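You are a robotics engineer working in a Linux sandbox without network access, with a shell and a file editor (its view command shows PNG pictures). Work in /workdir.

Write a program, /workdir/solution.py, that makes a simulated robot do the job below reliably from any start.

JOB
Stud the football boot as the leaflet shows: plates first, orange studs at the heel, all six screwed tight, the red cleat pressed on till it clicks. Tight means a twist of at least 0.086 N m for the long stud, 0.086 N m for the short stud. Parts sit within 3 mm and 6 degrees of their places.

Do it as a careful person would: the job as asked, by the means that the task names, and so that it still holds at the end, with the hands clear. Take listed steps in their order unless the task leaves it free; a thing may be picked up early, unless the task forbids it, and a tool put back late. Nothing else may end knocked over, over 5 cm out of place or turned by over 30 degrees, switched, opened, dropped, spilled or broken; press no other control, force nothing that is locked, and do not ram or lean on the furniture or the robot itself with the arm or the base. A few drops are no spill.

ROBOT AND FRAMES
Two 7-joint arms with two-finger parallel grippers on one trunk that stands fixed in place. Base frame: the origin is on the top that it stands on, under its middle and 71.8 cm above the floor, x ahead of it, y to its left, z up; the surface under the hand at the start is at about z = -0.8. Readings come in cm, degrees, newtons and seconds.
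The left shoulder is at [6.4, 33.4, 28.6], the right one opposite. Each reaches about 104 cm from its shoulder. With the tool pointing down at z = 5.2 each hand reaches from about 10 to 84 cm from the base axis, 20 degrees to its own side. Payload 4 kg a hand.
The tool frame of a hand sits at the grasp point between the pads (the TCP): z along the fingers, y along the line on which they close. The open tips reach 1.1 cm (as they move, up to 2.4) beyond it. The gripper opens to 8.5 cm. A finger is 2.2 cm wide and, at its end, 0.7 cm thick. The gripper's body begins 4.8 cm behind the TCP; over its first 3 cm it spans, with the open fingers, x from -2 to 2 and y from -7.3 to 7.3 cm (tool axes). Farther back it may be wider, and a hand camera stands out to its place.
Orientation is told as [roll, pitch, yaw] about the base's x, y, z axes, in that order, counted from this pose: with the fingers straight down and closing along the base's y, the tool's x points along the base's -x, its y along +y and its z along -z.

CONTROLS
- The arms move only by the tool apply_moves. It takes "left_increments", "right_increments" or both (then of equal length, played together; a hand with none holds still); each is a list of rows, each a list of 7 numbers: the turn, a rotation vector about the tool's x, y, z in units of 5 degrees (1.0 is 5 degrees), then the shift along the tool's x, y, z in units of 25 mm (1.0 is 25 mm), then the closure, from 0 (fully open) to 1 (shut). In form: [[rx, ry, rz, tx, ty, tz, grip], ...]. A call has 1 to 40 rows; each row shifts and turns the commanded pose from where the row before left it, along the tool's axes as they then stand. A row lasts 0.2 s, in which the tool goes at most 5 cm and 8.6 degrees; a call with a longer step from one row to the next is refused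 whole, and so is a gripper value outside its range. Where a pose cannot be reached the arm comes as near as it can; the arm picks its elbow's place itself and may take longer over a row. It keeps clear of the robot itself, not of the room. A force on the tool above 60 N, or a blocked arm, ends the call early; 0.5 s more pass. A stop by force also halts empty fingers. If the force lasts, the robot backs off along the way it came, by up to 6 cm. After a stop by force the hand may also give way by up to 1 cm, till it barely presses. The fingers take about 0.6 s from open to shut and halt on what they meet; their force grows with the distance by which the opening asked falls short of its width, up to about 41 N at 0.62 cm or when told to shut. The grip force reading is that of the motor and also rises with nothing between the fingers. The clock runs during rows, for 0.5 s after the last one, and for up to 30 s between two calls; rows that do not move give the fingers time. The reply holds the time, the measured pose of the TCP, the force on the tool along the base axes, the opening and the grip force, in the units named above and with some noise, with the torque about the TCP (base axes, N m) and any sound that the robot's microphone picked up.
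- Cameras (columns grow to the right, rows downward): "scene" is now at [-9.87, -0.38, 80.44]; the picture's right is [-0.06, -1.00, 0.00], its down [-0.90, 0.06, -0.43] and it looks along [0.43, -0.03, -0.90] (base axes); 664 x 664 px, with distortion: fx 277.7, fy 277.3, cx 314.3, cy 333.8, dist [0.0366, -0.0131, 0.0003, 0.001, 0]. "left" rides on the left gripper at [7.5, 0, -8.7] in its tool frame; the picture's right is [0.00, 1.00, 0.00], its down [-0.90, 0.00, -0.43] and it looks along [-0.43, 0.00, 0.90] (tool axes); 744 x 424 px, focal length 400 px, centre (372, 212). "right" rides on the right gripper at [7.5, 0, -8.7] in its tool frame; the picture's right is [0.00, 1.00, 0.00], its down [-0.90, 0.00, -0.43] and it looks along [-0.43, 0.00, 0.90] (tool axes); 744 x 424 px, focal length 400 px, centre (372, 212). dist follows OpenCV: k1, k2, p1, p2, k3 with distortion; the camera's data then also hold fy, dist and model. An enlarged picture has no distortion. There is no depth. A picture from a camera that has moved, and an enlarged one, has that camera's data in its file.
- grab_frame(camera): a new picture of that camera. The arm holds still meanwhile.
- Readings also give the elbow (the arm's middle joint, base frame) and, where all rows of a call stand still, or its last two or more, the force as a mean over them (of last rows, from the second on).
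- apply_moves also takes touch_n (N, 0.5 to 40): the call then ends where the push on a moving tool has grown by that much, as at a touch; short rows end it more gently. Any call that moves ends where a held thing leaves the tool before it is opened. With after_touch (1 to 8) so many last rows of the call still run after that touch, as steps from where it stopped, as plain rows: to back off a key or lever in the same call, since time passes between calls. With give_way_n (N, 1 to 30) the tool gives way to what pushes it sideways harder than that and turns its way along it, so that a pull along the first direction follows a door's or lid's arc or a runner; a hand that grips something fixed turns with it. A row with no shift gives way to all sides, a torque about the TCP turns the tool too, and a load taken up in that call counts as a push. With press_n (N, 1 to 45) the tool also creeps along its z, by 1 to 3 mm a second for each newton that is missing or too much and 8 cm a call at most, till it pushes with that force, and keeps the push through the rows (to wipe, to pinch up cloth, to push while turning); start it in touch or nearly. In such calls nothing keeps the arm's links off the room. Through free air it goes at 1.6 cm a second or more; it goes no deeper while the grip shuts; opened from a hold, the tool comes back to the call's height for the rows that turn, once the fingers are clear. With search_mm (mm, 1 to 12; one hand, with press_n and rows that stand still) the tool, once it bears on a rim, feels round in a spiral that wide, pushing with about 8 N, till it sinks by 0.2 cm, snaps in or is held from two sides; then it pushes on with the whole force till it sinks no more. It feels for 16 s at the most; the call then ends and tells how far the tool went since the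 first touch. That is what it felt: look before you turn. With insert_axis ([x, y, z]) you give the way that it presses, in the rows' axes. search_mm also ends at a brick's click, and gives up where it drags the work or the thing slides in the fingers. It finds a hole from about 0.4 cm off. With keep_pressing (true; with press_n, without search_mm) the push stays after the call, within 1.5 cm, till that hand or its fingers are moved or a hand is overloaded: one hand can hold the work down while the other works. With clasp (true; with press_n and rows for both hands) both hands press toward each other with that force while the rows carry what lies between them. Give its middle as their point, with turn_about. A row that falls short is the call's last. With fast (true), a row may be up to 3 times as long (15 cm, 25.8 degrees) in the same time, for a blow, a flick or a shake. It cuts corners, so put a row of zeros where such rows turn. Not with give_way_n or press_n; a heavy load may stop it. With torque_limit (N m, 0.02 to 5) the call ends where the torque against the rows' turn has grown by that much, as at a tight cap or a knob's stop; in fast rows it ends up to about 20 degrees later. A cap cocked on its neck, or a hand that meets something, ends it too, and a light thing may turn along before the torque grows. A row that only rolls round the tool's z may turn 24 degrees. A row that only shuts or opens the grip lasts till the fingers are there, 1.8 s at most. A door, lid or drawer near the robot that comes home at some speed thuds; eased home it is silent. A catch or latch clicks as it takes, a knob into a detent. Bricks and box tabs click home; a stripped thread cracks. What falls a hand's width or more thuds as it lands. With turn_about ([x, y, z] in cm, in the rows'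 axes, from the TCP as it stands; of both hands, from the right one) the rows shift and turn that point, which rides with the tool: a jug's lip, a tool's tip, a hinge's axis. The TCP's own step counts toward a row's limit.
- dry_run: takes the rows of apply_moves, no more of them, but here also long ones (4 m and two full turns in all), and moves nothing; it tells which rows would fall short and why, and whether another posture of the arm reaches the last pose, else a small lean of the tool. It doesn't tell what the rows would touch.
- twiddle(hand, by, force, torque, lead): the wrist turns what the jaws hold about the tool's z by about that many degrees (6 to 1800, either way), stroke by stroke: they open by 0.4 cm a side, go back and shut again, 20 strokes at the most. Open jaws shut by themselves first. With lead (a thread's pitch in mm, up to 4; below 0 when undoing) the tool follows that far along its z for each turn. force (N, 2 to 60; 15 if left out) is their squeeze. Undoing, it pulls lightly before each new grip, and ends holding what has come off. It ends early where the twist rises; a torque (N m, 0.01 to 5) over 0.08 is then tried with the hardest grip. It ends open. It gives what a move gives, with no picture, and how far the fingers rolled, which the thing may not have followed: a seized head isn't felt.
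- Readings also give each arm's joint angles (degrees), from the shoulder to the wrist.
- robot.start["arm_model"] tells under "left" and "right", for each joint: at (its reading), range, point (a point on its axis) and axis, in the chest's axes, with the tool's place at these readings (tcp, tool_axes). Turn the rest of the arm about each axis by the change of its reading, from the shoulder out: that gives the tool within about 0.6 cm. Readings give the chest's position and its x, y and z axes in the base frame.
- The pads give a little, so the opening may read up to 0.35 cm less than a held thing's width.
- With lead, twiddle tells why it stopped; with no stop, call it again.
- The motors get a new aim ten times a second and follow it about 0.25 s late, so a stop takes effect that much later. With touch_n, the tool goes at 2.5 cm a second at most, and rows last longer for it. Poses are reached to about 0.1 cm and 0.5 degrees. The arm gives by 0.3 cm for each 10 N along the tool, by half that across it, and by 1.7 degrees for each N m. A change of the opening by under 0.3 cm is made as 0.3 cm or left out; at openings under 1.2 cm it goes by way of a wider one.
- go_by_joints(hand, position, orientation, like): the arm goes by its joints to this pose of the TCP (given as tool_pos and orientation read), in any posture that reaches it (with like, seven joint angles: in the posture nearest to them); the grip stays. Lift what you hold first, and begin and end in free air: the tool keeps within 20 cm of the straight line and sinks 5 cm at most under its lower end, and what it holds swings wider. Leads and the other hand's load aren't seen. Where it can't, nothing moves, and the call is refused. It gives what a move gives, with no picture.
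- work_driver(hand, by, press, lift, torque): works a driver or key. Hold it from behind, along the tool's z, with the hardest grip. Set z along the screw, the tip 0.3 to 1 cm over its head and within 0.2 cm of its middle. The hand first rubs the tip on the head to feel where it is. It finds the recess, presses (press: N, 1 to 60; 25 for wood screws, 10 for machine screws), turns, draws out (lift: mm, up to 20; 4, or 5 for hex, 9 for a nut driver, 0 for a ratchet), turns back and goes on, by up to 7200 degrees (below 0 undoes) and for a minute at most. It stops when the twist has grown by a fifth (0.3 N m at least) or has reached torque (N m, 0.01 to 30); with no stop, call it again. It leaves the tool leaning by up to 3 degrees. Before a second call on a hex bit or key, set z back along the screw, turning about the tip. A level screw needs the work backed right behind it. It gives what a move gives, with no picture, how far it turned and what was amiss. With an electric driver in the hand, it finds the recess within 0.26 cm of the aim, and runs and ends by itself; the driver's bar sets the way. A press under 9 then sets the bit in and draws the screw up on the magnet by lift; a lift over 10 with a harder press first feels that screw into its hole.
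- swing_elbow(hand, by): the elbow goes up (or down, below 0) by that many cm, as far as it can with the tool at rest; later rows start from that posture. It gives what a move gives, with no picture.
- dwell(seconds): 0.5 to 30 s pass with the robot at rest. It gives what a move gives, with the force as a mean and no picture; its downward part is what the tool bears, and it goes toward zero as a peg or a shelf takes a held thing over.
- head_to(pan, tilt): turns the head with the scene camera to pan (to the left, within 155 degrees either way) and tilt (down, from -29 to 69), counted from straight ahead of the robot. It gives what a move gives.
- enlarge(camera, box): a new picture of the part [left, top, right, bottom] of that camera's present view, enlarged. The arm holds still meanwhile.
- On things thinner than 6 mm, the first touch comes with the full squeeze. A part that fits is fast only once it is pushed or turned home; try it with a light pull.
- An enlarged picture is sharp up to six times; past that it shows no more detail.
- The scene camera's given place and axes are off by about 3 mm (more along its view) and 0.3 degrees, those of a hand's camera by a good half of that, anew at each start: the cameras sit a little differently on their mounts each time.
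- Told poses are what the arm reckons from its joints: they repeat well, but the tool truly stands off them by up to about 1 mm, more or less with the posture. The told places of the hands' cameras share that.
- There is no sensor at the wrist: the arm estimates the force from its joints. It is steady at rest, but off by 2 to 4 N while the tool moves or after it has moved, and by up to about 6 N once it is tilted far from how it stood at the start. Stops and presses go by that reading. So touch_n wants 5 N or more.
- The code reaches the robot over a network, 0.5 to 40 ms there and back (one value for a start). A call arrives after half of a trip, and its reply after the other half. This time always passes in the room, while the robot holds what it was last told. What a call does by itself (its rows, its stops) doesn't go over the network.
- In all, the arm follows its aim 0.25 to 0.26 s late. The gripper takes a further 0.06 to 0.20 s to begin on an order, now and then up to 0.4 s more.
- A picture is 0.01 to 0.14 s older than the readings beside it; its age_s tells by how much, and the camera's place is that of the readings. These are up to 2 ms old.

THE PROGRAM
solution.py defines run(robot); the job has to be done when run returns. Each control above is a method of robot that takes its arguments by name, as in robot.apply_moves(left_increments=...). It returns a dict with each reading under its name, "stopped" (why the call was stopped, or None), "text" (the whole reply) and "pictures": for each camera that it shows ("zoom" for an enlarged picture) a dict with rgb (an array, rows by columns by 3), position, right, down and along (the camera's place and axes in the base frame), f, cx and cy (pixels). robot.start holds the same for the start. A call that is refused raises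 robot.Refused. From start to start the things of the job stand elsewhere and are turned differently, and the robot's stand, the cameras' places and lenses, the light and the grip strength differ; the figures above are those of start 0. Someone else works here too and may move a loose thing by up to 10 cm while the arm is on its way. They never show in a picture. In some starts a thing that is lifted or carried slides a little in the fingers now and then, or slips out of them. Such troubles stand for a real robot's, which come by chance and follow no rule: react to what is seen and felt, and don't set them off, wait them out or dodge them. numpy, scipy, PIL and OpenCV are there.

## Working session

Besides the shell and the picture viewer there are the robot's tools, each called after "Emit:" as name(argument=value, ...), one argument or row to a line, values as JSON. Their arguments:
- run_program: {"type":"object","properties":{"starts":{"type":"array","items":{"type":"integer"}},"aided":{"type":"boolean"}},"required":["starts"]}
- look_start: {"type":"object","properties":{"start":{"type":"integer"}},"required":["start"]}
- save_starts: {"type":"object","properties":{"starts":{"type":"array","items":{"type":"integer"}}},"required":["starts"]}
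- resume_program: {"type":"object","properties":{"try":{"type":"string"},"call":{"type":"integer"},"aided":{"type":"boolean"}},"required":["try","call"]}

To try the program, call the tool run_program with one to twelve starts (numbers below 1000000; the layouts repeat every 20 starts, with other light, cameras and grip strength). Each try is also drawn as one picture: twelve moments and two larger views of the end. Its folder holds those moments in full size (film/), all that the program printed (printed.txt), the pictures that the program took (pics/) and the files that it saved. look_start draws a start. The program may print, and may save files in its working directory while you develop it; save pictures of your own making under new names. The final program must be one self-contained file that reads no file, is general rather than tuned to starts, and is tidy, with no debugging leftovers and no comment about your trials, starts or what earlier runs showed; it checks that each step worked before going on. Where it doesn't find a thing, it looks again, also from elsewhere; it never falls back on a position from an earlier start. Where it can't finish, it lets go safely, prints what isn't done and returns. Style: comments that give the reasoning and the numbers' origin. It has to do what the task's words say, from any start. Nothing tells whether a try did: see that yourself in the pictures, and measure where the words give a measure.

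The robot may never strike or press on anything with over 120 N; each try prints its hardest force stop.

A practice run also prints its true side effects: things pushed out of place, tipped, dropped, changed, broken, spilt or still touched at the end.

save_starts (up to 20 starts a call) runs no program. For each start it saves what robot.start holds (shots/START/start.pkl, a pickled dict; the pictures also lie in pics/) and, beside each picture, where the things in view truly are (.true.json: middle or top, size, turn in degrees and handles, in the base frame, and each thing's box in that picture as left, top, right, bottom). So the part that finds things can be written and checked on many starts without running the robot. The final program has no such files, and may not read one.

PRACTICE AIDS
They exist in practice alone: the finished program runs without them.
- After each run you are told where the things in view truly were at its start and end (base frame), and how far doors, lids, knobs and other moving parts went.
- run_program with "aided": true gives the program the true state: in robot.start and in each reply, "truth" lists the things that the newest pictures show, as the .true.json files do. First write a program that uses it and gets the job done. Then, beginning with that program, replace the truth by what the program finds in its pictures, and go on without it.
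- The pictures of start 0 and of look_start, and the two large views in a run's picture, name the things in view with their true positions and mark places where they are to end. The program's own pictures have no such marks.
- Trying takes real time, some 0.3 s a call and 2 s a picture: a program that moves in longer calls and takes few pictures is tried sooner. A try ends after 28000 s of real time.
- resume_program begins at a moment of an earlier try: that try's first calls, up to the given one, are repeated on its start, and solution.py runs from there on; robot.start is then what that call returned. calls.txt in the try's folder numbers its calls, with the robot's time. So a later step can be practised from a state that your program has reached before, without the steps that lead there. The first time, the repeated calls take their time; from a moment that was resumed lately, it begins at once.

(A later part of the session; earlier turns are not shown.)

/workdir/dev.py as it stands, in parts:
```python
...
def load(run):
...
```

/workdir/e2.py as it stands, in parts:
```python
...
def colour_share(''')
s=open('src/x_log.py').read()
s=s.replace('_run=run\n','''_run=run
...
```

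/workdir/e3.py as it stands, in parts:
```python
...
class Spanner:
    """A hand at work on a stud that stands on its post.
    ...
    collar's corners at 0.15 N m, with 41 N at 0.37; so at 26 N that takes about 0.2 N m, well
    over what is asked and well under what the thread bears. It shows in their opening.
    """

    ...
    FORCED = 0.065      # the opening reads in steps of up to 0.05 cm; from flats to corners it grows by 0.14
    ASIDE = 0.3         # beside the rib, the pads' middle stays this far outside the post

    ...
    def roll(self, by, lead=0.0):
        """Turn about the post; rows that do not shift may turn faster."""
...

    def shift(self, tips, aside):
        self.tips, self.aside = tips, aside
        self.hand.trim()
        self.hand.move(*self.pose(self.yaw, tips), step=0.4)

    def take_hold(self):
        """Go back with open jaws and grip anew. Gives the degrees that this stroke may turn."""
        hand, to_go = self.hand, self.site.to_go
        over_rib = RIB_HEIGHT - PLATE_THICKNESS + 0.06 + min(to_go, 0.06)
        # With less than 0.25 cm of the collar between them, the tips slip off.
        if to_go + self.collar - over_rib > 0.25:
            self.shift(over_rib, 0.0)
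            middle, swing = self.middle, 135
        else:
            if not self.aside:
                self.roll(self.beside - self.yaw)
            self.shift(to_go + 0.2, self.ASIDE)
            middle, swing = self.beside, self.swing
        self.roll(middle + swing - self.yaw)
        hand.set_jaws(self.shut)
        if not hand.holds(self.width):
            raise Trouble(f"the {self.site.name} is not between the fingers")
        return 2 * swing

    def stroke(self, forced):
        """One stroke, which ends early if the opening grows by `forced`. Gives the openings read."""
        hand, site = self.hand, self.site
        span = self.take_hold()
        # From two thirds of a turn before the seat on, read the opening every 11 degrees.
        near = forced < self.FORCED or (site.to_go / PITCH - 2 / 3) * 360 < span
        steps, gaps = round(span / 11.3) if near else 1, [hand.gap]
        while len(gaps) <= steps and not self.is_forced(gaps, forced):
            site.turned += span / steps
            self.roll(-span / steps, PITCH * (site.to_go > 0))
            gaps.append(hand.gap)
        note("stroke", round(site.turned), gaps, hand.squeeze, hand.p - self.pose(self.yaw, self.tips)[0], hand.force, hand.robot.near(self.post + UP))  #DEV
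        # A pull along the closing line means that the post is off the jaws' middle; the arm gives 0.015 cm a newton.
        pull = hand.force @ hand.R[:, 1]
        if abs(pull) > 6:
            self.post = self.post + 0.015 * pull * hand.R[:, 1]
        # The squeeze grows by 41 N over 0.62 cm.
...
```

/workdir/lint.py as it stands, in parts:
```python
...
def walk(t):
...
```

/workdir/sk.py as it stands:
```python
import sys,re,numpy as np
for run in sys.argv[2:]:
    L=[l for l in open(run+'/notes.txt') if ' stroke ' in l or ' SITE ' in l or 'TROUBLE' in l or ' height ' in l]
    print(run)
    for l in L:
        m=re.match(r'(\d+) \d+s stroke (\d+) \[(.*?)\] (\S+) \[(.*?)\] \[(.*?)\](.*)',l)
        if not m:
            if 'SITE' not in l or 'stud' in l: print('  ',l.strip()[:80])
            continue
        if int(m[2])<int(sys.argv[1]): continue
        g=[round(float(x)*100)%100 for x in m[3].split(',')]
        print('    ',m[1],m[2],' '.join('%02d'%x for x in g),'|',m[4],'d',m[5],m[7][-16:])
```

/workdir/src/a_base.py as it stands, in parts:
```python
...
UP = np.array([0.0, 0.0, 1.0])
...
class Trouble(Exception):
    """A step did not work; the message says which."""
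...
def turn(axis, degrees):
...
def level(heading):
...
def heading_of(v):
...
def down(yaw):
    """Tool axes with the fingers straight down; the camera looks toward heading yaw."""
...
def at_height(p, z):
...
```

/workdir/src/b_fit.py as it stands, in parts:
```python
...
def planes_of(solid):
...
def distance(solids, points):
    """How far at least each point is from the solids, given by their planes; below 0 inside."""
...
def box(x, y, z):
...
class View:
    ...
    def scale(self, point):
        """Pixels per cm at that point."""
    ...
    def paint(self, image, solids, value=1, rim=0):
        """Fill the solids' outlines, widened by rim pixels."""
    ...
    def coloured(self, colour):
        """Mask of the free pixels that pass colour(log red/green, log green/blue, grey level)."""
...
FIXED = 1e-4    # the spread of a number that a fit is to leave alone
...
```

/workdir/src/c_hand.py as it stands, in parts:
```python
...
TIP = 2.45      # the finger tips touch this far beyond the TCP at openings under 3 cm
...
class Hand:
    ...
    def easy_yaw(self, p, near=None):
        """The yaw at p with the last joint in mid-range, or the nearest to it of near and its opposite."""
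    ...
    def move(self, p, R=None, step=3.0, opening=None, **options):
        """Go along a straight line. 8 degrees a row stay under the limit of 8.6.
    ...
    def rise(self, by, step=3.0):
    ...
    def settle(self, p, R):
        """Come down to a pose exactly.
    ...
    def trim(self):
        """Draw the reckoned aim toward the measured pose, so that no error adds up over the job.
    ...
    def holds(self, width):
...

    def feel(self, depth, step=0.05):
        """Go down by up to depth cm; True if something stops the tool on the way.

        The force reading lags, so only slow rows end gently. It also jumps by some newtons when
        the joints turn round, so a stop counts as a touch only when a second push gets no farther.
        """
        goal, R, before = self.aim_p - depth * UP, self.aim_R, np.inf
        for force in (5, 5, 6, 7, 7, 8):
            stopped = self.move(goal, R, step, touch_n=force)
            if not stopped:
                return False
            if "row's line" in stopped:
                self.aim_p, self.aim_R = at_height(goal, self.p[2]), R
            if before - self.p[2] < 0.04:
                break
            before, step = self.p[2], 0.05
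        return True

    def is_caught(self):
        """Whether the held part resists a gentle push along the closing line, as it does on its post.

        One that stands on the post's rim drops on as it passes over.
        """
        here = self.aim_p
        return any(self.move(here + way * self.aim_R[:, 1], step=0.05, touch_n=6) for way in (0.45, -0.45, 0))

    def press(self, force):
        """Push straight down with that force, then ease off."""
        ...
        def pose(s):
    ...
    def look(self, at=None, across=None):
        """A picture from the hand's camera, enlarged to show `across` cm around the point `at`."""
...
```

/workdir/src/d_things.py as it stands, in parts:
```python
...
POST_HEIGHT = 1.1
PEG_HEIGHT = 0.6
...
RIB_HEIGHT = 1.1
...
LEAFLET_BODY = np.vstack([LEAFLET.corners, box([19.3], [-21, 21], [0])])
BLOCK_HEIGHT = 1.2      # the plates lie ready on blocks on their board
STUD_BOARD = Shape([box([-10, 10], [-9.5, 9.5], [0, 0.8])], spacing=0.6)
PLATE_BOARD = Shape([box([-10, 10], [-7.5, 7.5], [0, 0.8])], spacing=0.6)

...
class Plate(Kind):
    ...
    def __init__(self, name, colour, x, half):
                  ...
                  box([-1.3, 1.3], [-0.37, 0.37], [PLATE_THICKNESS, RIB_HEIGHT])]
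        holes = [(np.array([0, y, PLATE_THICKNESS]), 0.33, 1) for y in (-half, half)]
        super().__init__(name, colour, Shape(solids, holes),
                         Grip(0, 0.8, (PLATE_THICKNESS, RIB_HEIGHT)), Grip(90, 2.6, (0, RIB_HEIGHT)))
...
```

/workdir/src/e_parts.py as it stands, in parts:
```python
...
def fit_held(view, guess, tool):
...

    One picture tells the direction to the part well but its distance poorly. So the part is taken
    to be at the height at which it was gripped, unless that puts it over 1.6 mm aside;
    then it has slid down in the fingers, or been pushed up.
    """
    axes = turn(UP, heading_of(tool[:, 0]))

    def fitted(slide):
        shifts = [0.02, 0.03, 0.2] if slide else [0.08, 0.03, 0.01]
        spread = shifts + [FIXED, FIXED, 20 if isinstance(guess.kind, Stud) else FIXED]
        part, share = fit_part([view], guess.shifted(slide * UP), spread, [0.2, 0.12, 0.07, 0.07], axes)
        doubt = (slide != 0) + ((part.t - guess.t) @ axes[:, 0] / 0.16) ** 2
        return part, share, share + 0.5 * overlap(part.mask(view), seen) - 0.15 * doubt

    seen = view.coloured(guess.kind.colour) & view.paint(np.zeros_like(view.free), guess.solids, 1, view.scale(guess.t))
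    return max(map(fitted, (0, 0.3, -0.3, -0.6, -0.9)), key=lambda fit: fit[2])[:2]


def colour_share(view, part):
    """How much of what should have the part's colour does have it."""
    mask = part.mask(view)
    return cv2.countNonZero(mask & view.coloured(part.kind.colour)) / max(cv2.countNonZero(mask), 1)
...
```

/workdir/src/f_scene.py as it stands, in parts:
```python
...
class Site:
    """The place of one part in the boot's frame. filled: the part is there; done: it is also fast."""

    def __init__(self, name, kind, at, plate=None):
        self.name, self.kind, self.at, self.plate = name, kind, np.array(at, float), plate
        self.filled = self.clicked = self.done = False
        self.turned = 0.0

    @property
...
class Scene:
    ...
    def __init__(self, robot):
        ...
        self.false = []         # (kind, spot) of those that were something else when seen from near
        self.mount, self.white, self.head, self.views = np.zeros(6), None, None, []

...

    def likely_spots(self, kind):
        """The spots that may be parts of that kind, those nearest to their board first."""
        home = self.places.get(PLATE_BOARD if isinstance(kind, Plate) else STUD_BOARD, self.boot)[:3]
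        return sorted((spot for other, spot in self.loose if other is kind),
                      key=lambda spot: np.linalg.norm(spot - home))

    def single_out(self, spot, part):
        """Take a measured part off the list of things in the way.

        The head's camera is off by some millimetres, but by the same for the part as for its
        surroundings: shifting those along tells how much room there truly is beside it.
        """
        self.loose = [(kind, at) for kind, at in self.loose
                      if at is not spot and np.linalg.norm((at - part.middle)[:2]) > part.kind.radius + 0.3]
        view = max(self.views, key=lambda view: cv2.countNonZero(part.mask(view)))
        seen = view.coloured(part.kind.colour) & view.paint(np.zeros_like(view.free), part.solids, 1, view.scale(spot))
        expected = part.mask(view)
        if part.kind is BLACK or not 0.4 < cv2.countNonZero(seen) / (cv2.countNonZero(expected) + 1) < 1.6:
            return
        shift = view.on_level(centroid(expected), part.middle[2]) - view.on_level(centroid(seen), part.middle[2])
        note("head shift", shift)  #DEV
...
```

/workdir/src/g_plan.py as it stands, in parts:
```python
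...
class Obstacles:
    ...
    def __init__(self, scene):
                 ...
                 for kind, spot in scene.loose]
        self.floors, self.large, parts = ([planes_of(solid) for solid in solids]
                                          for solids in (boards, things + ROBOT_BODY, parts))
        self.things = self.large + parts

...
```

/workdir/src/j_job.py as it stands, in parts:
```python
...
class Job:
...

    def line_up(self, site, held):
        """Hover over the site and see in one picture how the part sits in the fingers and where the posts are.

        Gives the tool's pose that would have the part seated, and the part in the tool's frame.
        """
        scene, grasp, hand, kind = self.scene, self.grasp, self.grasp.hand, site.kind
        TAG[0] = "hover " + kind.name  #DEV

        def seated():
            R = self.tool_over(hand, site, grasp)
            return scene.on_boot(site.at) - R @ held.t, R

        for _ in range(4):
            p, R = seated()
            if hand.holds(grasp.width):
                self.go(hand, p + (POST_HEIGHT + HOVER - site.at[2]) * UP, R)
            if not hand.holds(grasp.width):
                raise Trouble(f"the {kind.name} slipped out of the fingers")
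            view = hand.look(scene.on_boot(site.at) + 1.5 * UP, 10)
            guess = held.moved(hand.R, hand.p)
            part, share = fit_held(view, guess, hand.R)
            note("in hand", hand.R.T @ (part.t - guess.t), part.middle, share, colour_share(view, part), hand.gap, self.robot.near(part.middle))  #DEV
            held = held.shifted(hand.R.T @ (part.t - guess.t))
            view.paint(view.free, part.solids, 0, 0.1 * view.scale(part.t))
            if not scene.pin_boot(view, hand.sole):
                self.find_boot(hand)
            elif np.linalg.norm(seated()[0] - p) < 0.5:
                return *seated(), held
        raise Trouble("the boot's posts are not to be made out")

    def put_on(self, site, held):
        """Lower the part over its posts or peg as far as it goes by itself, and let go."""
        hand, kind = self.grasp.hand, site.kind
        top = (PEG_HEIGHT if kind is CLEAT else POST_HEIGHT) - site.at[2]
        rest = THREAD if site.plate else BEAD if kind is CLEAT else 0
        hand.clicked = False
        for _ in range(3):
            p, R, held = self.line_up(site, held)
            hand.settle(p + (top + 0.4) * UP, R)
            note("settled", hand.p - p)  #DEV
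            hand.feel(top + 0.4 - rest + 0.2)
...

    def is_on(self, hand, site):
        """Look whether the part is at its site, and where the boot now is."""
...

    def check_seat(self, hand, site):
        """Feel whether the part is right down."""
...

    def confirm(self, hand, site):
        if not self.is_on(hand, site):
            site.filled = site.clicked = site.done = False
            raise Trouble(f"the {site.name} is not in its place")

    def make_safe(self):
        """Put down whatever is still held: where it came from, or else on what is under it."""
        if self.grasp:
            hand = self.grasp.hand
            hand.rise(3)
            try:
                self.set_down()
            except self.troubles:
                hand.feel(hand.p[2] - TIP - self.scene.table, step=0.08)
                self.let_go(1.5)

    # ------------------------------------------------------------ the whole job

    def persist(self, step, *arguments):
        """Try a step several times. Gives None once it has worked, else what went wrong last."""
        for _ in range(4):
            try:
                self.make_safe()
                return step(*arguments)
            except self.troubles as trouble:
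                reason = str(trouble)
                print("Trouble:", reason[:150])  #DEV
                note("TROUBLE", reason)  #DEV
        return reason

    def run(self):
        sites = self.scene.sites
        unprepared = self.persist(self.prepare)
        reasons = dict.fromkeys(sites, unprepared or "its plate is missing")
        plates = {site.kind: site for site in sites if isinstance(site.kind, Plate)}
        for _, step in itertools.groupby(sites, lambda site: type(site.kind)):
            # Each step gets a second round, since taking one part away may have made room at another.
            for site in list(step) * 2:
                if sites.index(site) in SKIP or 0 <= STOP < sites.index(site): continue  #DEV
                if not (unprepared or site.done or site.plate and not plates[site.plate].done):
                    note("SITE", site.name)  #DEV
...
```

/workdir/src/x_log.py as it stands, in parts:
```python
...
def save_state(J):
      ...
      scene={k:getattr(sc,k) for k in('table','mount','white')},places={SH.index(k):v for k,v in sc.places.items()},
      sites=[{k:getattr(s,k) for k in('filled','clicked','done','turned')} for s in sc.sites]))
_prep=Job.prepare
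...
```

```bash
cd /workdir && python sk.py 2030 runs/019_start1 runs/019_start14 runs/02[012]_start18 | grep -v "SITE\|height" | cut -c1-150 | head -60; grep -h " stroke " runs/022_start18/notes.txt | cut -c1-200 | head -30
```

```text
runs/019_start1
     310 2160 68 68 68 68 68 68 68 68 68 68 68 68 68 68 68 68 68 68 68 68 68 68 68 68 76 | 24.3 d 0.02 0.02 0.23 15.9] y-121.0 t0
     447 2160 63 63 63 63 63 63 63 63 63 63 63 63 63 63 63 63 63 63 63 63 63 63 63 63 63 | 22.6 d -0.03 0.03 0.17 1, 15.9] y0.0 t0
     454 2194 63 63 68 73 | 30.2 d 0.06 0.06 0.22  15.9] y-30.0 t0
     616 2160 68 68 68 68 68 68 68 68 68 68 68 68 68 | 22.5 d -0.33 0.14 0.13  15.6] y-40.0 t0
     628 2250 68 68 68 68 68 68 68 68 76 | 29.9 d -0.38 -0.09 0.08 15.6] y-116.0 t0
     802 2160 68 68 68 68 68 68 63 63 63 63 63 63 63 | 22.3 d  0.29 -0.08 0.09 3, 15.6] y5.0 t0
     811 2216 68 68 68 68 68 76 | 31.5 d 0.48 0.13 0.1   15.6] y-41.0 t0
     1041 2072 63 63 63 63 63 | 29.2 d -0.06 -0.05 0.09 7, 15.7] y5.0 t0
     1049 2121 68 68 68 68 68 | 23.4 d -0.14 -0.02 0.03  15.7] y-40.0 t0
     1057 2169 68 68 68 68 68 | 29.0 d -0.07 -0.05 0.04  15.6] y-86.0 t0
     1065 2218 68 68 68 68 68 | 22.3 d -0.11 -0.07 0.02 15.6] y-131.0 t0
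     1073 2266 68 68 68 68 68 | 28.8 d -0.13 -0.16 0.01 15.6] y-174.0 t0
     1081 2315 68 68 68 73 76 | 25.3 d -0.18 -0.58 -0.01  15.6] y152.0 t0
     1337 2072 68 68 68 68 68 | 29.2 d  0.11 -0.02 0.04 , 15.7] y89.0 t0
     1345 2121 68 68 68 68 68 | 23.1 d  0.08 -0.01 0.01 , 15.7] y43.0 t0
     1353 2169 63 63 63 63 63 | 28.7 d  0.11 -0.02 0.05 5, 15.6] y0.0 t0
     1361 2218 68 68 68 68 68 | 22.5 d  0.11 -0.02 0.02  15.6] y-46.0 t0
     1369 2266 68 68 68 68 68 | 29.2 d  0.06 -0.13 0.02  15.6] y-86.0 t0
     1375 2290 68 68 76 | 25.2 d  0.07 -0.36 -0.02 15.6] y-102.0 t0
runs/019_start14
     296 2160 67 67 67 67 67 67 67 67 67 67 67 67 67 67 67 67 67 67 67 67 67 67 67 67 67 | 23.1 d -0. 0.03 0.13 , 16.1] y46.0 t0
     302 2182 67 73 76 | 25.8 d -0.08 0.09 0.11 , 16.1] y34.0 t0
     416 2160 65 65 65 65 65 65 65 65 65 65 65 65 65 65 65 65 65 65 65 65 65 65 65 65 67 | 23.2 d -0.01 0.02 0.14  16.1] y131.0 t0
     422 2182 67 67 76 | 25.1 d -0.05 0.06 0.16  16.1] y118.0 t0
     561 2160 81 81 81 81 81 81 81 81 81 81 81 81 81 | 26.9 d -0.28 0.09 0.06  15.9] y106.0 t0
     571 2228 81 81 81 81 73 67 76 | 26.1 d -0.4 -0.26 0.12 , 15.8] y80.0 t0
     745 2160 67 67 67 67 67 67 67 67 67 67 67 67 67 | 23.4 d  0.15 -0.04 0.11 15.9] y-136.0 t0
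     753 2205 65 67 67 67 76 | 32.1 d 0.46 0.05 0.06 15.8] y-167.0 t0
     979 2072 73 67 67 67 67 | 27.9 d -0.08 -0.01 0.03 15.9] y-140.0 t0
     987 2121 73 67 67 67 67 | 23.0 d -0.13 -0.02 0.03  15.9] y175.0 t0
     995 2169 73 67 67 67 67 | 28.0 d -0.13 -0. 0.04  15.9] y130.0 t0
     1003 2218 67 67 67 67 67 | 23.0 d -0.11 -0.04 0.06 , 15.8] y86.0 t0
     1011 2266 67 67 67 67 67 | 28.8 d -0.18 -0.43 0.04 , 15.8] y45.0 t0
     1019 2315 67 67 67 67 67 | 29.0 d -0.28 -0.7 -0.  , 15.8] y-1.0 t0
     1027 2363 73 73 67 67 67 | 22.9 d -0.27 -0.73 -0.03  15.8] y-47.0 t0
     1035 2412 73 67 67 67 67 | 27.1 d -0.21 -0.65 -0.03  15.8] y-92.0 t0
     1043 2460 81 81 81 76 76 | 38.6 d -0.15 -0.11 -0.07 15.8] y-107.0 t0
     1051 2509 81 67 67 65 67 | 22.3 d -0.09 -0.24 0.01 15.7] y-137.0 t0
     1059 2557 67 67 67 67 67 | 23.0 d -0.02 -0.25 -0.01  15.7] y178.0 t0
     1064 2570 67 76 | 25.7 d  0.23 0.15 -0.01  15.8] y179.0 t0
     1269 2072 73 67 67 67 67 | 28.5 d  0.09 -0.02 0.02 15.9] y-141.0 t0
     1277 2121 73 67 67 67 67 | 27.9 d  0.09 -0.02 -0.01  15.9] y174.0 t0
     1285 2169 73 67 67 67 67 | 23.1 d  0.12 -0.04 0.01  15.9] y130.0 t0
     1293 2218 73 73 67 67 67 | 27.5 d  0.13 -0.04 0.05 , 15.9] y85.0 t0
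     1301 2266 73 67 67 67 67 | 24.1 d  0.1 -0.2 0.03 , 15.8] y44.0 t0
     1309 2315 67 67 67 67 67 | 29.2 d  0.06 -0.43 -0.  , 15.8] y-2.0 t0
     1317 2363 76 81 81 81 81 | 33.7 d  0.1 -0.15 -0.01  15.8] y-29.0 t0
     1325 2412 81 81 81 76 76 | 25.7 d  0.14 -0.27 -0.01  15.8] y-58.0 t0
     1333 2460 73 67 67 67 67 | 21.1 d  0.19 -0.32 -0.01  15.8] y-93.0 t0
     1341 2509 67 67 67 67 67 | 22.7 d  0.08 -0.07 -0.02 15.8] y-137.0 t0
     1349 2557 73 76 76 76 76 | 29.6 d  0.09 -0.02 -0.02 15.8] y-174.0 t0
     1356 2594 67 73 67 76 | 25.5 d -0.02 0.11 -0.03  15.7] y156.0 t0
   1361 2307s TROUBLE the right hand was stopped on its way
     1374 2630 81 73 73 81 | 22.1 d  0.08 -0.16 -0.03  15.8] y156.0 t0
runs/020_start18
     722 2261 77 80 77 68 71 77 | 19.5 d -0.01 -0.1 0.05 , 15.6] y90.0 t0
runs/021_start18
runs/022_start18
```

```bash
cd /workdir && cat > tq.py <<'E'
import sys,re,numpy as np
run,a,b=sys.argv[1],int(sys.argv[2]),int(sys.argv[3])
out=[]
for l in open('runs/'+run+'/trace.txt'):
    m=re.match(r'(\d+) \S+ apply \w (\d+) .*?\[(.*?)\] \[(.*?)\] F \[(.*?)\] T (\S+) g (\S+) (\S+)',l)
    if m and a<=int(m[1])<=b:
        if float(m[7])>2: 
            if out: print(m[1],' '.join(out)); out=[]
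        else: out.append('%3d/%d'%(round(100*float(m[6])),np.linalg.norm(eval(m[5])[:2])))
E
python tq.py 019_start18 640 830; echo; python tq.py 019_start14 970 1070; echo; python tq.py 019_start14 1280 1376; echo; python tq.py 019_start1 1050 1085;python tq.py 019_start1 1350 1380; python tq.py 019_start1 430 456
```

```text
(no output)
```

```bash
cd /workdir && grep -E "^(68[4-9]|69[0-3]) " runs/019_start18/trace.txt | cut -c1-200
```

```text
684 1268.8 apply r 3  [23.56,4.59,17.37] [0.1,0.4,114.2] F [3.7,-4.9,0.3] g 1.65 26.1 q [71,23,8,104,-4,53,-127] short [23.6,4.5,15.7] y137.0 t0 
685 1270.5 apply r 2  [23.55,4.59,17.36] [0.1,0.4,114.2] F [2.1,1.0,-1.1] g 2.4 0.1 q [71,23,8,104,-4,53,-127] short [23.6,4.5,15.7] y137.0 t0 
686 1271.5 apply r 2  [23.58,4.89,17.38] [-0.1,0.0,114.2] F [2.6,-0.1,-1.6] g 2.4 0.1 q [71,23,8,104,-4,53,-127] short [23.6,4.5,15.7] y137.0 t0 
687 1275.8 apply r 19  [23.57,4.37,17.36] [-0.1,0.0,-110.6] F [3.0,1.3,-0.8] g 2.4 0.1 q [47,25,-25,104,13,54,-8] short [23.6,4.5,15.7] y137.0 t0 
688 1277.7 apply r 2  [23.6,4.36,17.35] [-0.1,0.0,-110.6] F [2.1,1.0,-0.9] g 1.65 20.8 q [46,25,-25,104,13,54,-8] short [23.6,4.5,15.7] y137.0 t0 
689 1278.8 apply r 3  [23.57,4.36,17.35] [0.0,0.1,-121.9] F [4.8,1.1,-1.8] g 1.65 20.8 q [49,25,-22,104,11,53,-17] short [23.6,4.5,15.6] y126.0 t0 
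690 1279.9 apply r 3  [23.54,4.37,17.35] [0.2,0.1,-132.7] F [4.8,-1.6,-1.9] g 1.68 21.0 q [51,24,-19,104,10,53,-27] short [23.6,4.5,15.6] y116.0 t0 
691 1281.1 apply r 3  [23.52,4.36,17.33] [0.1,0.2,-144.2] F [6.7,-1.5,1.5] g 1.68 22.1 q [53,24,-16,104,8,53,-37] short [23.5,4.4,15.6] y107.0 t0 
692 1282.2 apply r 3  [23.44,4.35,17.34] [0.3,-0.1,-155.5] F [4.9,-3.1,-2.4] g 1.77 23.1 q [55,24,-14,104,7,53,-47] short [23.5,4.4,15.6] y104.0 t0 
693 1283.8 apply r 2  [23.42,4.34,17.34] [0.3,-0.1,-155.5] F [1.7,0.2,-2.1] g 2.37 0.1 q [55,24,-14,104,7,53,-47] short [23.5,4.4,15.6] y104.0 t0 
```

```bash
cd /workdir && for r in 020 021 022; do echo $r; python tq.py ${r}_start18 0 9000; done; cut -c1-220 runs/021_start18/notes.txt | tail -32;  cut -c1-220 runs/022_start18/notes.txt | tail -32
```

```text
020
709 -21/2  -6/1
723   4/4 -19/4 -17/3 -13/3 -10/3  -4/4
737  -9/4   2/4
741   2/4   5/3
745   2/3 -14/3
749  -9/2 -17/2
021
709 -16/2   4/1
746 -11/1 -25/2 -25/5 -23/5   1/5  -3/7 -16/8  -3/10  -3/7  -2/9   6/9 -15/11  -1/13   5/10  -3/12  -1/12 -20/13 -17/13 -15/12   5/14   9/14   3/15 -12/14  -2/17   0/17  -5/16  -1/17  -5/16 -11/18
022
709 -16/2   4/1
734 -24/2  -6/3  16/3  10/3   6/2  11/4   1/6  10/7   0/7  -3/8  -6/9   1/10   4/11   0/12 -18/13
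759 -17/3 -10/3  -2/4 -13/2 -11/3   1/3   1/3 -12/2  -7/2   1/4   0/2  -7/4 -25/5
776 -14/5 -23/6 -38/6   2/4  -7/2
812   3/4 -13/4  -9/5 -15/4 -13/5 -26/5 -15/5  -9/5 -15/4 -14/4  -7/5  -4/4  -5/3  -5/5 -22/4 -26/5 -15/4  -3/6 -20/6  -5/5 -22/7 -14/6
842 -21/2   4/2  13/2  15/1  23/1  26/1   4/3  10/2   9/3 -12/3   5/4  -3/4  -8/6   6/5 -13/6 -23/6 -18/7  -8/9
0 0s STATE is_on
710 1306s pin [ 26.09 8.78 14.32 270.76] [ 0.01 -0.11 -0. -1.06] [-0.01 -0.05 -0. -0.07] 0.45
710 1306s is on [-0.13 0.01 -0. ] 0.86 0.52 short [23.5, 4.4, 15.6] y104.0 t0
0 0s STATE is_on
710 1306s pin [ 26.09 8.78 14.32 270.76] [ 0.01 -0.11 -0. -1.06] [-0.01 -0.05 -0. -0.07] 0.45
710 1306s is on [-0.13 0.01 -0. ] 0.86 0.52 short [23.5, 4.4, 15.6] y104.0 t0
735 1334s STATE is_on
739 1338s pin [ 25.06 8.23 14.32 268.02] [-1.03 -0.54 0. -2.74] [ 0.01 -0. 0. 0.06] 0.42
739 1338s is on [ 0.02 0.05 -0. ] 0.83 0.57 short [22.4, 4.0, 15.6] y51.0 t0
760 1361s STATE is_on
764 1365s pin [ 24.74 7.97 14.32 267.92] [-0.31 -0.26 0. -0.1 ] [-0.02 -0.01 0. 0.07] 0.45
764 1365s is on [-0.05 0.1 -0. ] 0.84 0.61 short [22.0, 3.8, 15.6] y6.0 t0
777 1382s STATE is_on
781 1387s pin [ 24.66 7.93 14.32 268.2 ] [-0.09 -0.04 0. 0.28] [ 0. -0. 0. 0.06] 0.46
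781 1387s is on [-0.03 0.1 -0. ] 0.86 0.6 short [21.9, 3.7, 15.6] y7.0 t0
813 1422s STATE is_on
817 1426s pin [ 24.21 7.51 14.32 266.49] [-0.45 -0.42 0. -1.7 ] [ 0.02 -0.02 0. 0.05] 0.42
817 1426s is on [-0.08 0.1 -0. ] 0.87 0.57 short [21.3, 3.4, 15.6] y-88.0 t0
```

View /workdir/start0/pics/000_scene.png

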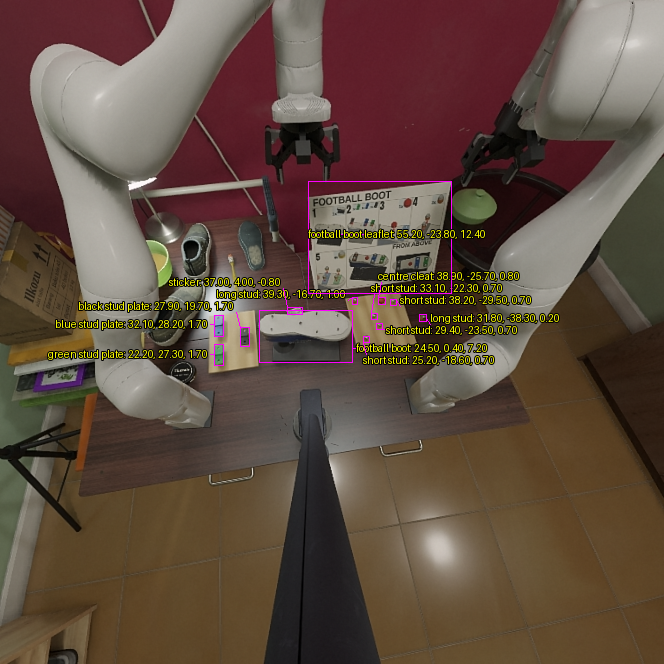

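```bash
cd /workdir && grep -h -A12 "slipped\|left the tool" runs/019_start{0,3,5,11,18,19}/notes.txt | grep -v "find\|pin\|STATE\|loose" | cut -c1-170 | head -60; cat slides.py
```

```text
73 151s TEXT ['heard: thud', 'stopped in row 4 (left hand): the held thing left the tool; the commanded pose is now the measured one']
74 155s TROUBLE the green plate slipped out of the fingers
75 156s set down [ 1.86 -35.53 19.94] 0.0
87 176s green plate [25.86 22.69 0.4 ] 0.0 0.84 0.87
87 176s head shift [-0.09 0.09 -0. ]
87 176s grasp left [26.04 22.7 2.5 ] [-0.17 -0.01 -0.98] [ 0.98 0.05 -0.17] 15.1 3.6 {'lean': -10, 'direct': True, 't': ([-0. , -0.18, 2.65]), 'worth': 18.0} ((0.15097942
91 182s near [25.85 22.7 0.41] [-0. 0.01 0.01] 0.73 0.93
99 191s TROUBLE the fingers met something beside the green plate
--
679 1253s TEXT ['stopped in row 4 (right hand): the held thing left the tool; the commanded pose is now the measured one']
682 1258s TROUBLE the short stud slipped out of the fingers
683 1267s set down [ 3.18 30.32 36.22] 0.0
694 1285s [((1.86), 2), ((0.98), 174), ((0.57), 42), ((0.53), 41)]
694 1285s short stud [ 21.33 -14.75 0.81] 0.0 0.82 0.91
694 1285s head shift [ 0.12 -0.11 0. ]
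694 1285s grasp right [ 21.51 -14.71 2.71] [-0.17 -0.04 -0.98] [-0.95 -0.24 0.17] 17.41 2.7 {'lean': 10, 'direct': True, 't': ([0.18, 0. , 2.65]), 'worth': 19.0} ((0.0805
698 1296s near [ 21.34 -14.74 0.85] [0.01 0.02 0.04] 0.87 0.91
import re,sys,numpy as np
from scipy.spatial.transform import Rotation
FD=np.diag([-1.,1,-1]); np.set_printoptions(precision=2,suppress=True)
for run in sys.argv[1:]:
    notes=open('runs/'+run+'/notes.txt').read().split('\n')
    tr={int(l.split()[0]):l for l in open('runs/'+run+'/trace.txt')}
    def rel(n):
        while 'enlarge' in tr[n]: n-=1
        l=tr[n]; g=re.findall(r'\[(.*?)\]',l)
        p=np.array(eval(g[0])); R=Rotation.from_euler('xyz',eval(g[1]),True).as_matrix()@FD
        m=re.search(r'(\w+) ?\w? +\[([^\]]*)\] y(\S+) t(\S+)',l)
        return R.T@(np.array(eval(m[2]))-p),m[1],m[4]
    c=None
    for x in notes:
        if ' closed ' in x: c=int(x.split()[0])
        if ' in hand ' in x and c:
            n=int(x.split()[0]); a,b=rel(c),rel(n); c0=c; c=None
            if np.abs(b[0]-a[0]).max()>0.17 or int(b[2])>2: print(run,c0,n,b[1],b[0]-a[0],'tilt',a[2],b[2],'est',re.findall(r'\[(.*?)\]',x)[0])
```

```bash
cd /workdir && cat > e1.py <<'E'
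from sub import *
# ---- hand
cut('c','    def feel(self','    def press(self','''    def feel(self, depth, step=0.05):
        """Go down by up to depth cm (up, below 0); True if something stops the tool on the way.

        The force reading lags, so only slow rows end gently. It also jumps by some newtons when
        the joints turn round, so a stop counts as a touch only when a second push gets no farther.
        """
        goal, R, before = self.aim_p - depth * UP, self.aim_R, np.inf
        for force in (5, 5, 6, 7, 7, 8):
            stopped = self.move(goal, R, step, touch_n=force)
            if not stopped:
                return False
            if "row's line" in stopped:
                self.aim_p, self.aim_R = at_height(goal, self.p[2]), R
            if abs(before - self.p[2]) < 0.04 or (before - self.p[2]) * depth < 0 < 1 / before:
                break
            before, step = self.p[2], 0.05
        return True

    def is_caught(self):
        """Whether the held part resists a gentle push along the closing line, as it does on its post."""
        here = self.aim_p
        return any(self.move(here + way * self.aim_R[:, 1], step=0.05, touch_n=6) for way in (0.45, -0.45, 0))

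''')
sub('c','''        goal, R, before = self.aim_p - depth * UP, self.aim_R, np.inf
''','''        goal, R, left = self.aim_p - depth * UP, self.aim_R, np.inf
''')
sub('c','''            if abs(before - self.p[2]) < 0.04 or (before - self.p[2]) * depth < 0 < 1 / before:
                break
            before, step = self.p[2], 0.05
''','''            before, left, step = left, (self.p[2] - goal[2]) * np.sign(depth), 0.05
            if before - left < 0.04:
                break
''')
# ---- parts
cut('e','''    One picture tells the direction''','''def colour_share''','''    One picture tells the direction to the part well but its distance poorly. So the part is taken
    to be at the height at which it was gripped, unless that puts it over 1.6 mm aside;
    then it has slid down in the fingers, or been pushed up.
    """
    axes = turn(UP, heading_of(tool[:, 0]))

    def fitted(slide):
        shifts = [0.02, 0.03, 0.2] if slide else [0.08, 0.03, 0.01]
        spread = shifts + [FIXED, FIXED, 20 if isinstance(guess.kind, Stud) else FIXED]
        part, share = fit_part([view], guess.shifted(slide * UP), spread, [0.2, 0.12, 0.07, 0.07], axes)
        aside = (part.t - guess.t) @ axes[:, 0]
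        worth = share + 0.5 * overlap(part.mask(view), seen) - 0.15 * ((slide != 0) + (aside / 0.16) ** 2)
        # Along the pads, the guess and the picture are each good to half a millimetre.
        return part.shifted(-np.clip(aside / 2, -0.05, 0.05) * axes[:, 0]), worth

    seen = view.coloured(guess.kind.colour) & view.paint(np.zeros_like(view.free), guess.solids, 1, view.scale(guess.t))
    return max(map(fitted, (0, 0.3, -0.3, -0.6, -0.9)), key=lambda fit: fit[1])[0]


''')
# ---- scene
sub('f','''    """The place of one part in the boot's frame. filled: the part is there; done: it is also fast."""
''','''    """The place of one part in the boot's frame.

    filled: the part is there; fast: it has been screwed tight or has clicked; done: it has passed all checks.
    """
''')
sub('f','''        self.filled = self.clicked = self.done = False
        self.turned = 0.0
''','''        self.tries = 0
        self.clear()

    def clear(self):
        self.filled = self.fast = self.done = False
        self.turned = 0.0
''')
# ---- job
cut('j','    def line_up(self','    def is_on(self','''    def line_up(self, site, held):
        """Hover over the site and see in one picture how the part sits in the fingers and where the posts are.

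        Gives the tool's pose that would have the part seated, the part in the tool's frame, and its colour_share.
        """
        scene, grasp, hand, kind = self.scene, self.grasp, self.grasp.hand, site.kind
        TAG[0] = "hover " + kind.name  #DEV

        def seated():
            R = self.tool_over(hand, site, grasp)
            return scene.on_boot(site.at) - R @ held.t, R

        for _ in range(4):
            p, R = seated()
            if hand.holds(grasp.width):
                self.go(hand, p + (POST_HEIGHT + HOVER - site.at[2]) * UP, R)
            if not hand.holds(grasp.width):
                raise Trouble(f"the {kind.name} slipped out of the fingers")
            view = hand.look(scene.on_boot(site.at) + 1.5 * UP, 10)
            guess = held.moved(hand.R, hand.p)
            part = fit_held(view, guess, hand.R)
            held, share = part.moved(hand.R.T, -hand.R.T @ hand.p), colour_share(view, part)
            note("in hand", hand.R.T @ (part.t - guess.t), part.middle, share, hand.gap, self.robot.near(part.middle))  #DEV
            view.paint(view.free, part.solids, 0, 0.1 * view.scale(part.t))
            if not scene.pin_boot(view, hand.sole):
                self.find_boot(hand)
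            elif np.linalg.norm(seated()[0] - p) < 0.5:
                return *seated(), held, share
        raise Trouble("the boot's posts are not to be made out")

    def put_on(self, site, held):
        """Lower the part over its posts or peg as far as it goes by itself, and let go."""
        grasp, hand, kind = self.grasp, self.grasp.hand, site.kind
        top = (PEG_HEIGHT if kind is CLEAT else POST_HEIGHT) - site.at[2]
        rest = THREAD if site.plate else BEAD if kind is CLEAT else 0
        p, R, held, share = self.line_up(site, held)

        def is_straight():
            """A stud that has met the post's rim may tip over in the fingers; its cone then hides its colour."""
            part = held.moved(hand.R, hand.p)
            view = hand.look(part.middle, 10)
            note("straight", share, colour_share(view, fit_held(view, part, hand.R)))  #DEV
            return colour_share(view, fit_held(view, part, hand.R)) > 0.55 * share

        # The hole finds the post from 1.2 mm off. Along the pads, where pictures tell least, a new try aims anew.
        nudge = (0, -0.09, 0.09)[site.tries % 3] * level(heading_of(R[:, 0]))
        site.tries += 1
        hand.settle(p + nudge + (top + 0.3) * UP, R)
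        note("settled", (hand.p - p) @ turn(UP, heading_of(R[:, 0])))  #DEV
        hand.feel(0.7)
        note("touch", (hand.p - p) @ turn(UP, heading_of(R[:, 0])), self.robot.near(p - 2 * UP))  #DEV
        if not (hand.p[2] - p[2] < top - 0.12 and hand.is_caught() and is_straight()):
            # Should the part have taken after all, it would lift the boot: so it is drawn back by feel.
            if not hand.feel(-1.0) and hand.holds(grasp.width):
                raise Trouble(f"the {kind.name} did not go on")
        if hand.p[2] - p[2] > rest + 0.1:
            hand.feel(hand.p[2] - p[2] - rest + 0.15)
        note("down", hand.p - p, self.robot.near(p - 2 * UP))  #DEV
        self.let_go(0.65)
        site.filled = True
        hand.rise(2.5, step=1.0)

''')
cut('j','    def check_seat(self','    # ------------------------------------------------------------ the whole job','''    def confirm(self, hand, site):
        if not self.is_on(hand, site):
            site.clear()
            raise Trouble(f"the {site.name} is not in its place")

    def top_of(self, site):
        return self.scene.on_boot(site.at) + site.kind.height * UP

    def press_home(self, hand, site):
        """Push on the cleat's top with the shut fingers; push fits take up to 45 N."""
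        self.touch(hand, self.top_of(site), 0.0, above=0.8)
        for force in (25, 45, 45):
            if not hand.clicked:
                hand.press(force)
        hand.rise(3)
        if not hand.clicked:
            raise Trouble("the cleat did not click")

    def check_seat(self, hand, site):
        """Feel whether the part is right down; at worst it would stand 1 cm higher, on top of the posts."""
        excess = self.touch(hand, self.top_of(site), 0.0, above=1.2) - self.top_of(site)[2]
        note("height", excess)  #DEV
        hand.rise(3)
        if excess > 0.2:
            site.fast, site.filled = False, not isinstance(site.kind, Plate)
            raise Trouble(f"the {site.name} stands {10 * excess:.1f} mm too high")

    def fit(self, site):
        hand = self.hands[0]
        if not site.filled:
            held = self.fetch(site)
            hand = self.grasp.hand
            hand.clicked = False
            self.put_on(site, held)
        self.confirm(hand, site)
        if site.plate and not site.fast:
            hand.set_jaws(Spanner.LOOSE)
            post = self.scene.on_boot(site.at)
            self.go(hand, post + (TIP + 3) * UP, down(hand.easy_yaw(post)))
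            Spanner(hand, self.scene, site).tighten()
            site.fast = True
            self.confirm(hand, site)
        if site.kind is CLEAT and not site.fast:
            self.press_home(hand, site)
            site.fast = True
        self.check_seat(hand, site)
        site.done = True

    def make_safe(self):
        """Put down whatever is still held: where it came from, or else on what is under it."""
        for _ in range(3):
            if self.grasp:
                with contextlib.suppress(*self.troubles):
                    self.grasp.hand.rise(3)
                    self.set_down()
        if self.grasp:
            self.grasp.hand.feel(self.grasp.hand.p[2] - TIP - self.scene.table, step=0.08)
            self.let_go(1.5)

''')
sub('x_log.py' if 0 else '/workdir/src/x_log.py',"('filled','clicked','done','turned')","('filled','fast','done','turned','tries')")
# ---- spanner
cut('h','    def shift(self',None,'''    def shift(self, tips, aside):
        self.tips, self.aside = tips, aside
        self.hand.move(*self.pose(self.yaw, tips), step=0.4)

    def set_jaws(self, opening):
        self.hand.move(*self.pose(self.yaw, self.tips), opening=opening)

    def take_hold(self):
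        """Go back with open jaws and grip anew. Gives the degrees that this stroke may turn."""
        hand, to_go = self.hand, self.site.to_go
        over_rib = RIB_HEIGHT - PLATE_THICKNESS + 0.06 + min(to_go, 0.05)
        # With less than 0.28 cm of the collar between them, the tips slip off.
        if to_go + self.collar - over_rib > 0.28:
            self.shift(over_rib, 0.0)
            middle, swing = self.middle, 135
        else:
            if not self.aside:
                self.roll(self.beside - self.yaw)
            self.shift(to_go + 0.2, self.ASIDE)
            middle, swing = self.beside, self.swing
        self.roll(middle + swing - self.yaw)
        hand.trim()
        self.set_jaws(self.shut)
        if not hand.holds(self.width):
            raise Trouble(f"the {self.site.name} is not between the fingers")
        return 2 * swing

    def is_forced(self, gaps, forced):
        return gaps[-1] - min(gaps) > forced and gaps[-1] > self.width

    def drift(self):
        """How far the stud holds the hand off its aim."""
        return at_height(self.hand.p - self.hand.aim_p, 0)

    def stroke(self, forced):
        """One stroke, which ends early if the opening grows by `forced` or the boot begins to walk.

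        Gives the openings read, and whether the boot walked.
        """
        hand, site = self.hand, self.site
        span = self.take_hold()
        # From two thirds of a turn before the seat on, read the opening every 11 degrees.
        near = forced < self.FORCED or (site.to_go / PITCH - 2 / 3) * 360 < span
        steps, gaps, walked = round(span / 11.3) if near else 1, [hand.gap], False
        while len(gaps) <= steps and not self.is_forced(gaps, forced) and not walked:
            site.turned += span / steps
            self.roll(-span / steps, PITCH * (site.to_go > 0))
            gaps.append(hand.gap)
            walked = np.linalg.norm(self.drift()) > self.WALKED
        note("stroke", round(site.turned), gaps, hand.squeeze, hand.p - self.pose(self.yaw, self.tips)[0], hand.force, hand.robot.near(self.post + UP))  #DEV
        if np.linalg.norm(self.drift()) > self.WALKED / 2:
            self.post = self.post + 0.7 * self.drift()
        # The squeeze grows by 41 N over 0.62 cm.
        self.shut -= 0.5 * (self.SQUEEZE - hand.squeeze) * 0.62 / 41
        self.set_jaws(self.LOOSE)
        return gaps, walked

    def tighten(self):
        site, whole = self.site, 360 * THREAD / PITCH
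        forced, walks = self.FORCED, 0
        try:
            while site.turned < 1.6 * whole:
                gaps, walked = self.stroke(forced)
                # The seat comes within 100 degrees of the thread's length.
                walks += walked and site.turned > whole - 100
                if self.is_forced(gaps, forced) or walked and walks > 1 and site.turned > whole + 100:
                    return
                # Jaws that slid from the corners onto the flats begin the next stroke already a little parted.
                forced = self.FORCED / 2 if np.ptp(gaps) > self.FORCED else self.FORCED
            raise Trouble(f"the {site.name} turns without getting tight")
        finally:
            self.hand.set_jaws(self.LOOSE)
            self.hand.rise(3)
''')
sub('h','''    over what is asked and well under what the thread bears. It shows in their opening.
''','''    over what is asked and well under what the thread bears. It shows in their opening, unless
    the boot, which stands loose, walks under that twist instead.
''')
sub('h','''    ASIDE = 0.3 ''','''    WALKED = 0.3        # the arm gives this far to 20 N, more than it takes to slide the boot
    ASIDE = 0.3 ''')
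E
python e1.py && grep -n "clicked" src/*.py
```

```text
src/c_hand.py:45:        self.clicked = False
src/c_hand.py:57:        self.clicked |= bool(re.search("heard.*(snap|click)", reply["text"]))
src/f_scene.py:12:    filled: the part is there; fast: it has been screwed tight or has clicked; done: it has passed all checks.
src/j_job.py:359:            if not hand.clicked:
src/j_job.py:362:        if not hand.clicked:
src/j_job.py:379:            hand.clicked = False
```

```bash
cd /workdir && cat > e2.py <<'E'
from sub import *
sub('j','''            if not hand.clicked:
                hand.press(force)
        hand.rise(3)
        if not hand.clicked:
''','''            if not any(arm.clicked for arm in self.hands):
                hand.press(force)
        hand.rise(3)
        if not any(arm.clicked for arm in self.hands):
''')
sub('j','''            hand.clicked = False
            self.put_on''','''            for arm in self.hands:
                arm.clicked = False
            self.put_on''')
# plates: holes on both faces
sub('d','''        holes = [(np.array([0, y, PLATE_THICKNESS]), 0.33, 1) for y in (-half, half)]
''','''        holes = [(np.array([0, y, z]), 0.33, up) for y in (-half, half) for z, up in ((0, -1), (PLATE_THICKNESS, 1))]
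''')
sub('d','''BLOCK_HEIGHT = 1.2      # the plates lie ready on blocks on their board
''','''BLOCK_HEIGHT = 1.2      # the plates lie ready on blocks on their board
BLOCK = box([-1.65, 1.65], [-0.85, 0.85], [-BLOCK_HEIGHT, -0.05])       # in the frame of the plate on it
''')
sub('f','''        self.mount, self.white, self.head, self.views =''','''        self.blocks = {}        # plate: the block on which it lay
        self.awkward = []       # a place for each time that a part could not be got
        self.mount, self.white, self.head, self.views =''')
cut('f','    def likely_spots','        view = max(self.views','''    def likely_spots(self, kind):
        """The spots that may be parts of that kind: those nearest to their board first, the awkward ones last."""
        home = self.places.get(PLATE_BOARD if isinstance(kind, Plate) else STUD_BOARD, self.boot)[:3]

        def order(spot):
            return sum(np.linalg.norm(spot - at) < 2 for at in self.awkward) * 20 + np.linalg.norm(spot - home)

        return sorted((spot for other, spot in self.loose if other is kind), key=order)

    def single_out(self, spot, part):
        """Take a measured part off the list of things in the way.

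        The head's camera is off by some millimetres, but by the same for the part as for its
        surroundings: shifting those along tells how much room there truly is beside it.
        """
        body = [planes_of(np.vstack([solid + z * UP for solid in part.solids for z in (-2, 2)]))]
        self.loose = [(kind, at) for kind, at in self.loose if at is not spot and distance(body, at[None])[0] > 0.6]
        if isinstance(part.kind, Plate) and part.tilt < 1 and 1.7 < part.t[2] - self.table < 2.3:
            self.blocks.setdefault(part.kind, BLOCK @ part.R.T + part.t)
''')
sub('g','''        self.floors, self.large, parts = ([planes_of(solid) for solid in solids]
                                          for solids in (boards, things + ROBOT_BODY, parts))
''','''        self.floors, self.large, parts = ([planes_of(solid) for solid in solids] for solids in
                                          (boards + list(scene.blocks.values()), things + ROBOT_BODY, parts))
''')
E
python e2.py; grep -n "black plate \[\|blue plate \[\|green plate \[" runs/019_start{0,1,3,5}/notes.txt | cut -c1-150; grep -h "find 248" runs/019_start{0,1,3,5}/notes.txt | awk 'NR%12==2' | head; cat dev.py | head -60; python - <<'E'
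import pickle
L=pickle.load(open('/workdir/runs/019_start0/log.pkl','rb'))['log']
print([(d['n'],d['tag'][:9]) for d in L if 40<d['n']<130])
E
```

```text
runs/019_start0/notes.txt:27:60 132s green plate [22.21 27.21 1.64] 0.0 0.87 0.88
runs/019_start0/notes.txt:41:87 176s green plate [25.86 22.69 0.4 ] 0.0 0.84 0.87
runs/019_start0/notes.txt:52:109 209s green plate [25.89 22.68 0.4 ] 0.0 0.85 0.87
runs/019_start0/notes.txt:61:118 224s green plate [25.89 22.66 0.39] 0.0 0.85 0.87
runs/019_start0/notes.txt:71:127 240s blue plate [32.25 28.09 1.67] 0.0 0.82 0.93
runs/019_start0/notes.txt:90:160 301s black plate [28.04 19.68 1.67] 0.0 0.82 0.84
runs/019_start0/notes.txt:98:169 319s black plate [28.06 19.7 1.64] 0.0 0.83 0.84
runs/019_start0/notes.txt:106:178 336s black plate [28.06 19.69 1.65] 0.0 0.86 0.84
runs/019_start0/notes.txt:114:187 353s black plate [28.06 19.69 1.64] 0.0 0.83 0.84
runs/019_start0/notes.txt:123:196 370s green plate [25.89 22.68 0.42] 0.0 0.83 0.87
runs/019_start0/notes.txt:132:205 385s green plate [25.85 22.67 0.34] 0.0 0.86 0.87
runs/019_start0/notes.txt:141:214 401s green plate [25.88 22.67 0.42] 0.0 0.86 0.87
runs/019_start0/notes.txt:150:223 417s green plate [25.87 22.69 0.38] 0.0 0.85 0.87
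runs/019_start0/notes.txt:160:232 433s black plate [28.05 19.68 1.62] 0.0 0.86 0.84
runs/019_start0/notes.txt:168:241 450s black plate [28.05 19.7 1.62] 0.0 0.87 0.84
runs/019_start0/notes.txt:176:250 467s black plate [28.03 19.69 1.62] 0.0 0.86 0.84
runs/019_start0/notes.txt:184:259 484s black plate [28.04 19.69 1.61] 0.0 0.85 0.84
runs/019_start1/notes.txt:26:59 128s green plate [20.97 29.54 2.08] 0.0 0.86 0.88
runs/019_start1/notes.txt:45:96 191s blue plate [30.95 29.88 1.95] 0.0 0.77 0.93
runs/019_start1/notes.txt:64:129 249s black plate [26.22 21.75 2.09] 0.0 0.82 0.85
runs/019_start3/notes.txt:27:61 130s green plate [18.15 30.6 1.97] 0.0 0.82 0.9
runs/019_start3/notes.txt:46:100 192s blue plate [28.15 30.91 1.98] 0.0 0.83 0.93
runs/019_start3/notes.txt:65:133 248s black plate [23.35 22.8 1.92] 0.0 0.82 0.85
runs/019_start5/notes.txt:27:63 136s green plate [29.39 31.44 2.09] 0.0 0.88 0.9
runs/019_start5/notes.txt:46:93 189s blue plate [39.34 30.74 2.09] 0.0 0.78 0.93
runs/019_start5/notes.txt:65:124 246s black plate [33.8 23.09 2.05] 0.0 0.76 0.86
54 122s find 248 [27.53 23.59 -1. 5.23] 0.97
217 408s find 248 [27.56 23.58 -1. 5.23] 0.95
123 238s find 248 [26.17 25.66 -0.6 1.88] 0.99
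127 238s find 248 [23.07 26.71 -0.68 1.99] 0.94
935 1844s find 248 [23.08 26.74 -0.72 2.22] 0.99
1321 2573s find 248 [23.08 26.75 -0.72 2.23] 0.99
57 128s find 248 [ 34.1 26.92 -0.54 175.32] 0.78
953 1677s find 248 [ 34.1 26.9 -0.5 175.17] 0.79
import pickle,glob,sys,time
for f in sorted(glob.glob('/workdir/src/[a-w]_*.py')): exec(compile(open(f).read(),f,'exec'))
np.set_printoptions(precision=3,suppress=True,linewidth=200)
def overlay(view,shape,R,t,size=220,half=None,cam=None):
    Rc,eye=cam or (view.R,view.eye)
    Rl,tl=Rc.T@R,Rc.T@(t-eye)
    P=view.pixels(shape.points[shape.edges(-Rl.T@tl)]@Rl.T+tl)
    c=(P.min(0)+P.max(0))/2; h=half or (P.max(0)-P.min(0)).max()*0.7
    s=size/2/h
    M=np.array([[s,0,size/2-s*c[0]],[0,s,size/2-s*c[1]]])
    im=cv2.warpAffine(view.rgb,M,(size,size),flags=cv2.INTER_CUBIC)
    for p in P: cv2.circle(im,tuple(np.round(M@[*p,1]).astype(int).tolist()),0,(0,255,255),-1)
    return im
def sheet(ims,cols,name='pics/a.png'):
    ims=list(ims)+[ims[0]*0]*(-len(ims)%cols)
    cv2.imwrite(name,np.vstack([np.hstack(ims[i:i+cols]) for i in range(0,len(ims),cols)])[...,::-1])
def load(run):
    d=pickle.load(open(run+'/log.pkl','rb'))
    for l in d['log']:
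        if l['pic']['rgb'] is None:
            f=glob.glob(run+'/pics/%03d_*.png'%l['n']); l['pic']['rgb']=cv2.imread(f[0])[...,::-1] if f else None
        elif l['pic']['rgb'].ndim<3: l['pic']['rgb']=cv2.imdecode(l['pic']['rgb'],1)
    return d['start'],d['log']
def note(*a): print(*[round(float(x),3) if isinstance(x,(float,np.floating)) else str(x).replace('np.float64','') for x in a])
TAG=['']
[(45, 'cal'), (47, 'cal'), (49, 'cal'), (52, 'cal'), (54, 'survey'), (55, 'survey'), (56, 'survey'), (58, 'measure g'), (60, 'measure g'), (64, 'pick gree'), (80, 'survey'), (81, 'survey'), (82, 'survey'), (85, 'measure g'), (87, 'measure g'), (91, 'pick gree'), (102, 'survey'), (103, 'survey'), (104, 'survey'), (107, 'measure g'), (109, 'measure g'), (112, 'survey'), (113, 'survey'), (114, 'survey'), (116, 'measure g'), (118, 'measure g'), (121, 'survey'), (122, 'survey'), (123, 'survey'), (125, 'measure b'), (127, 'measure b')]
```

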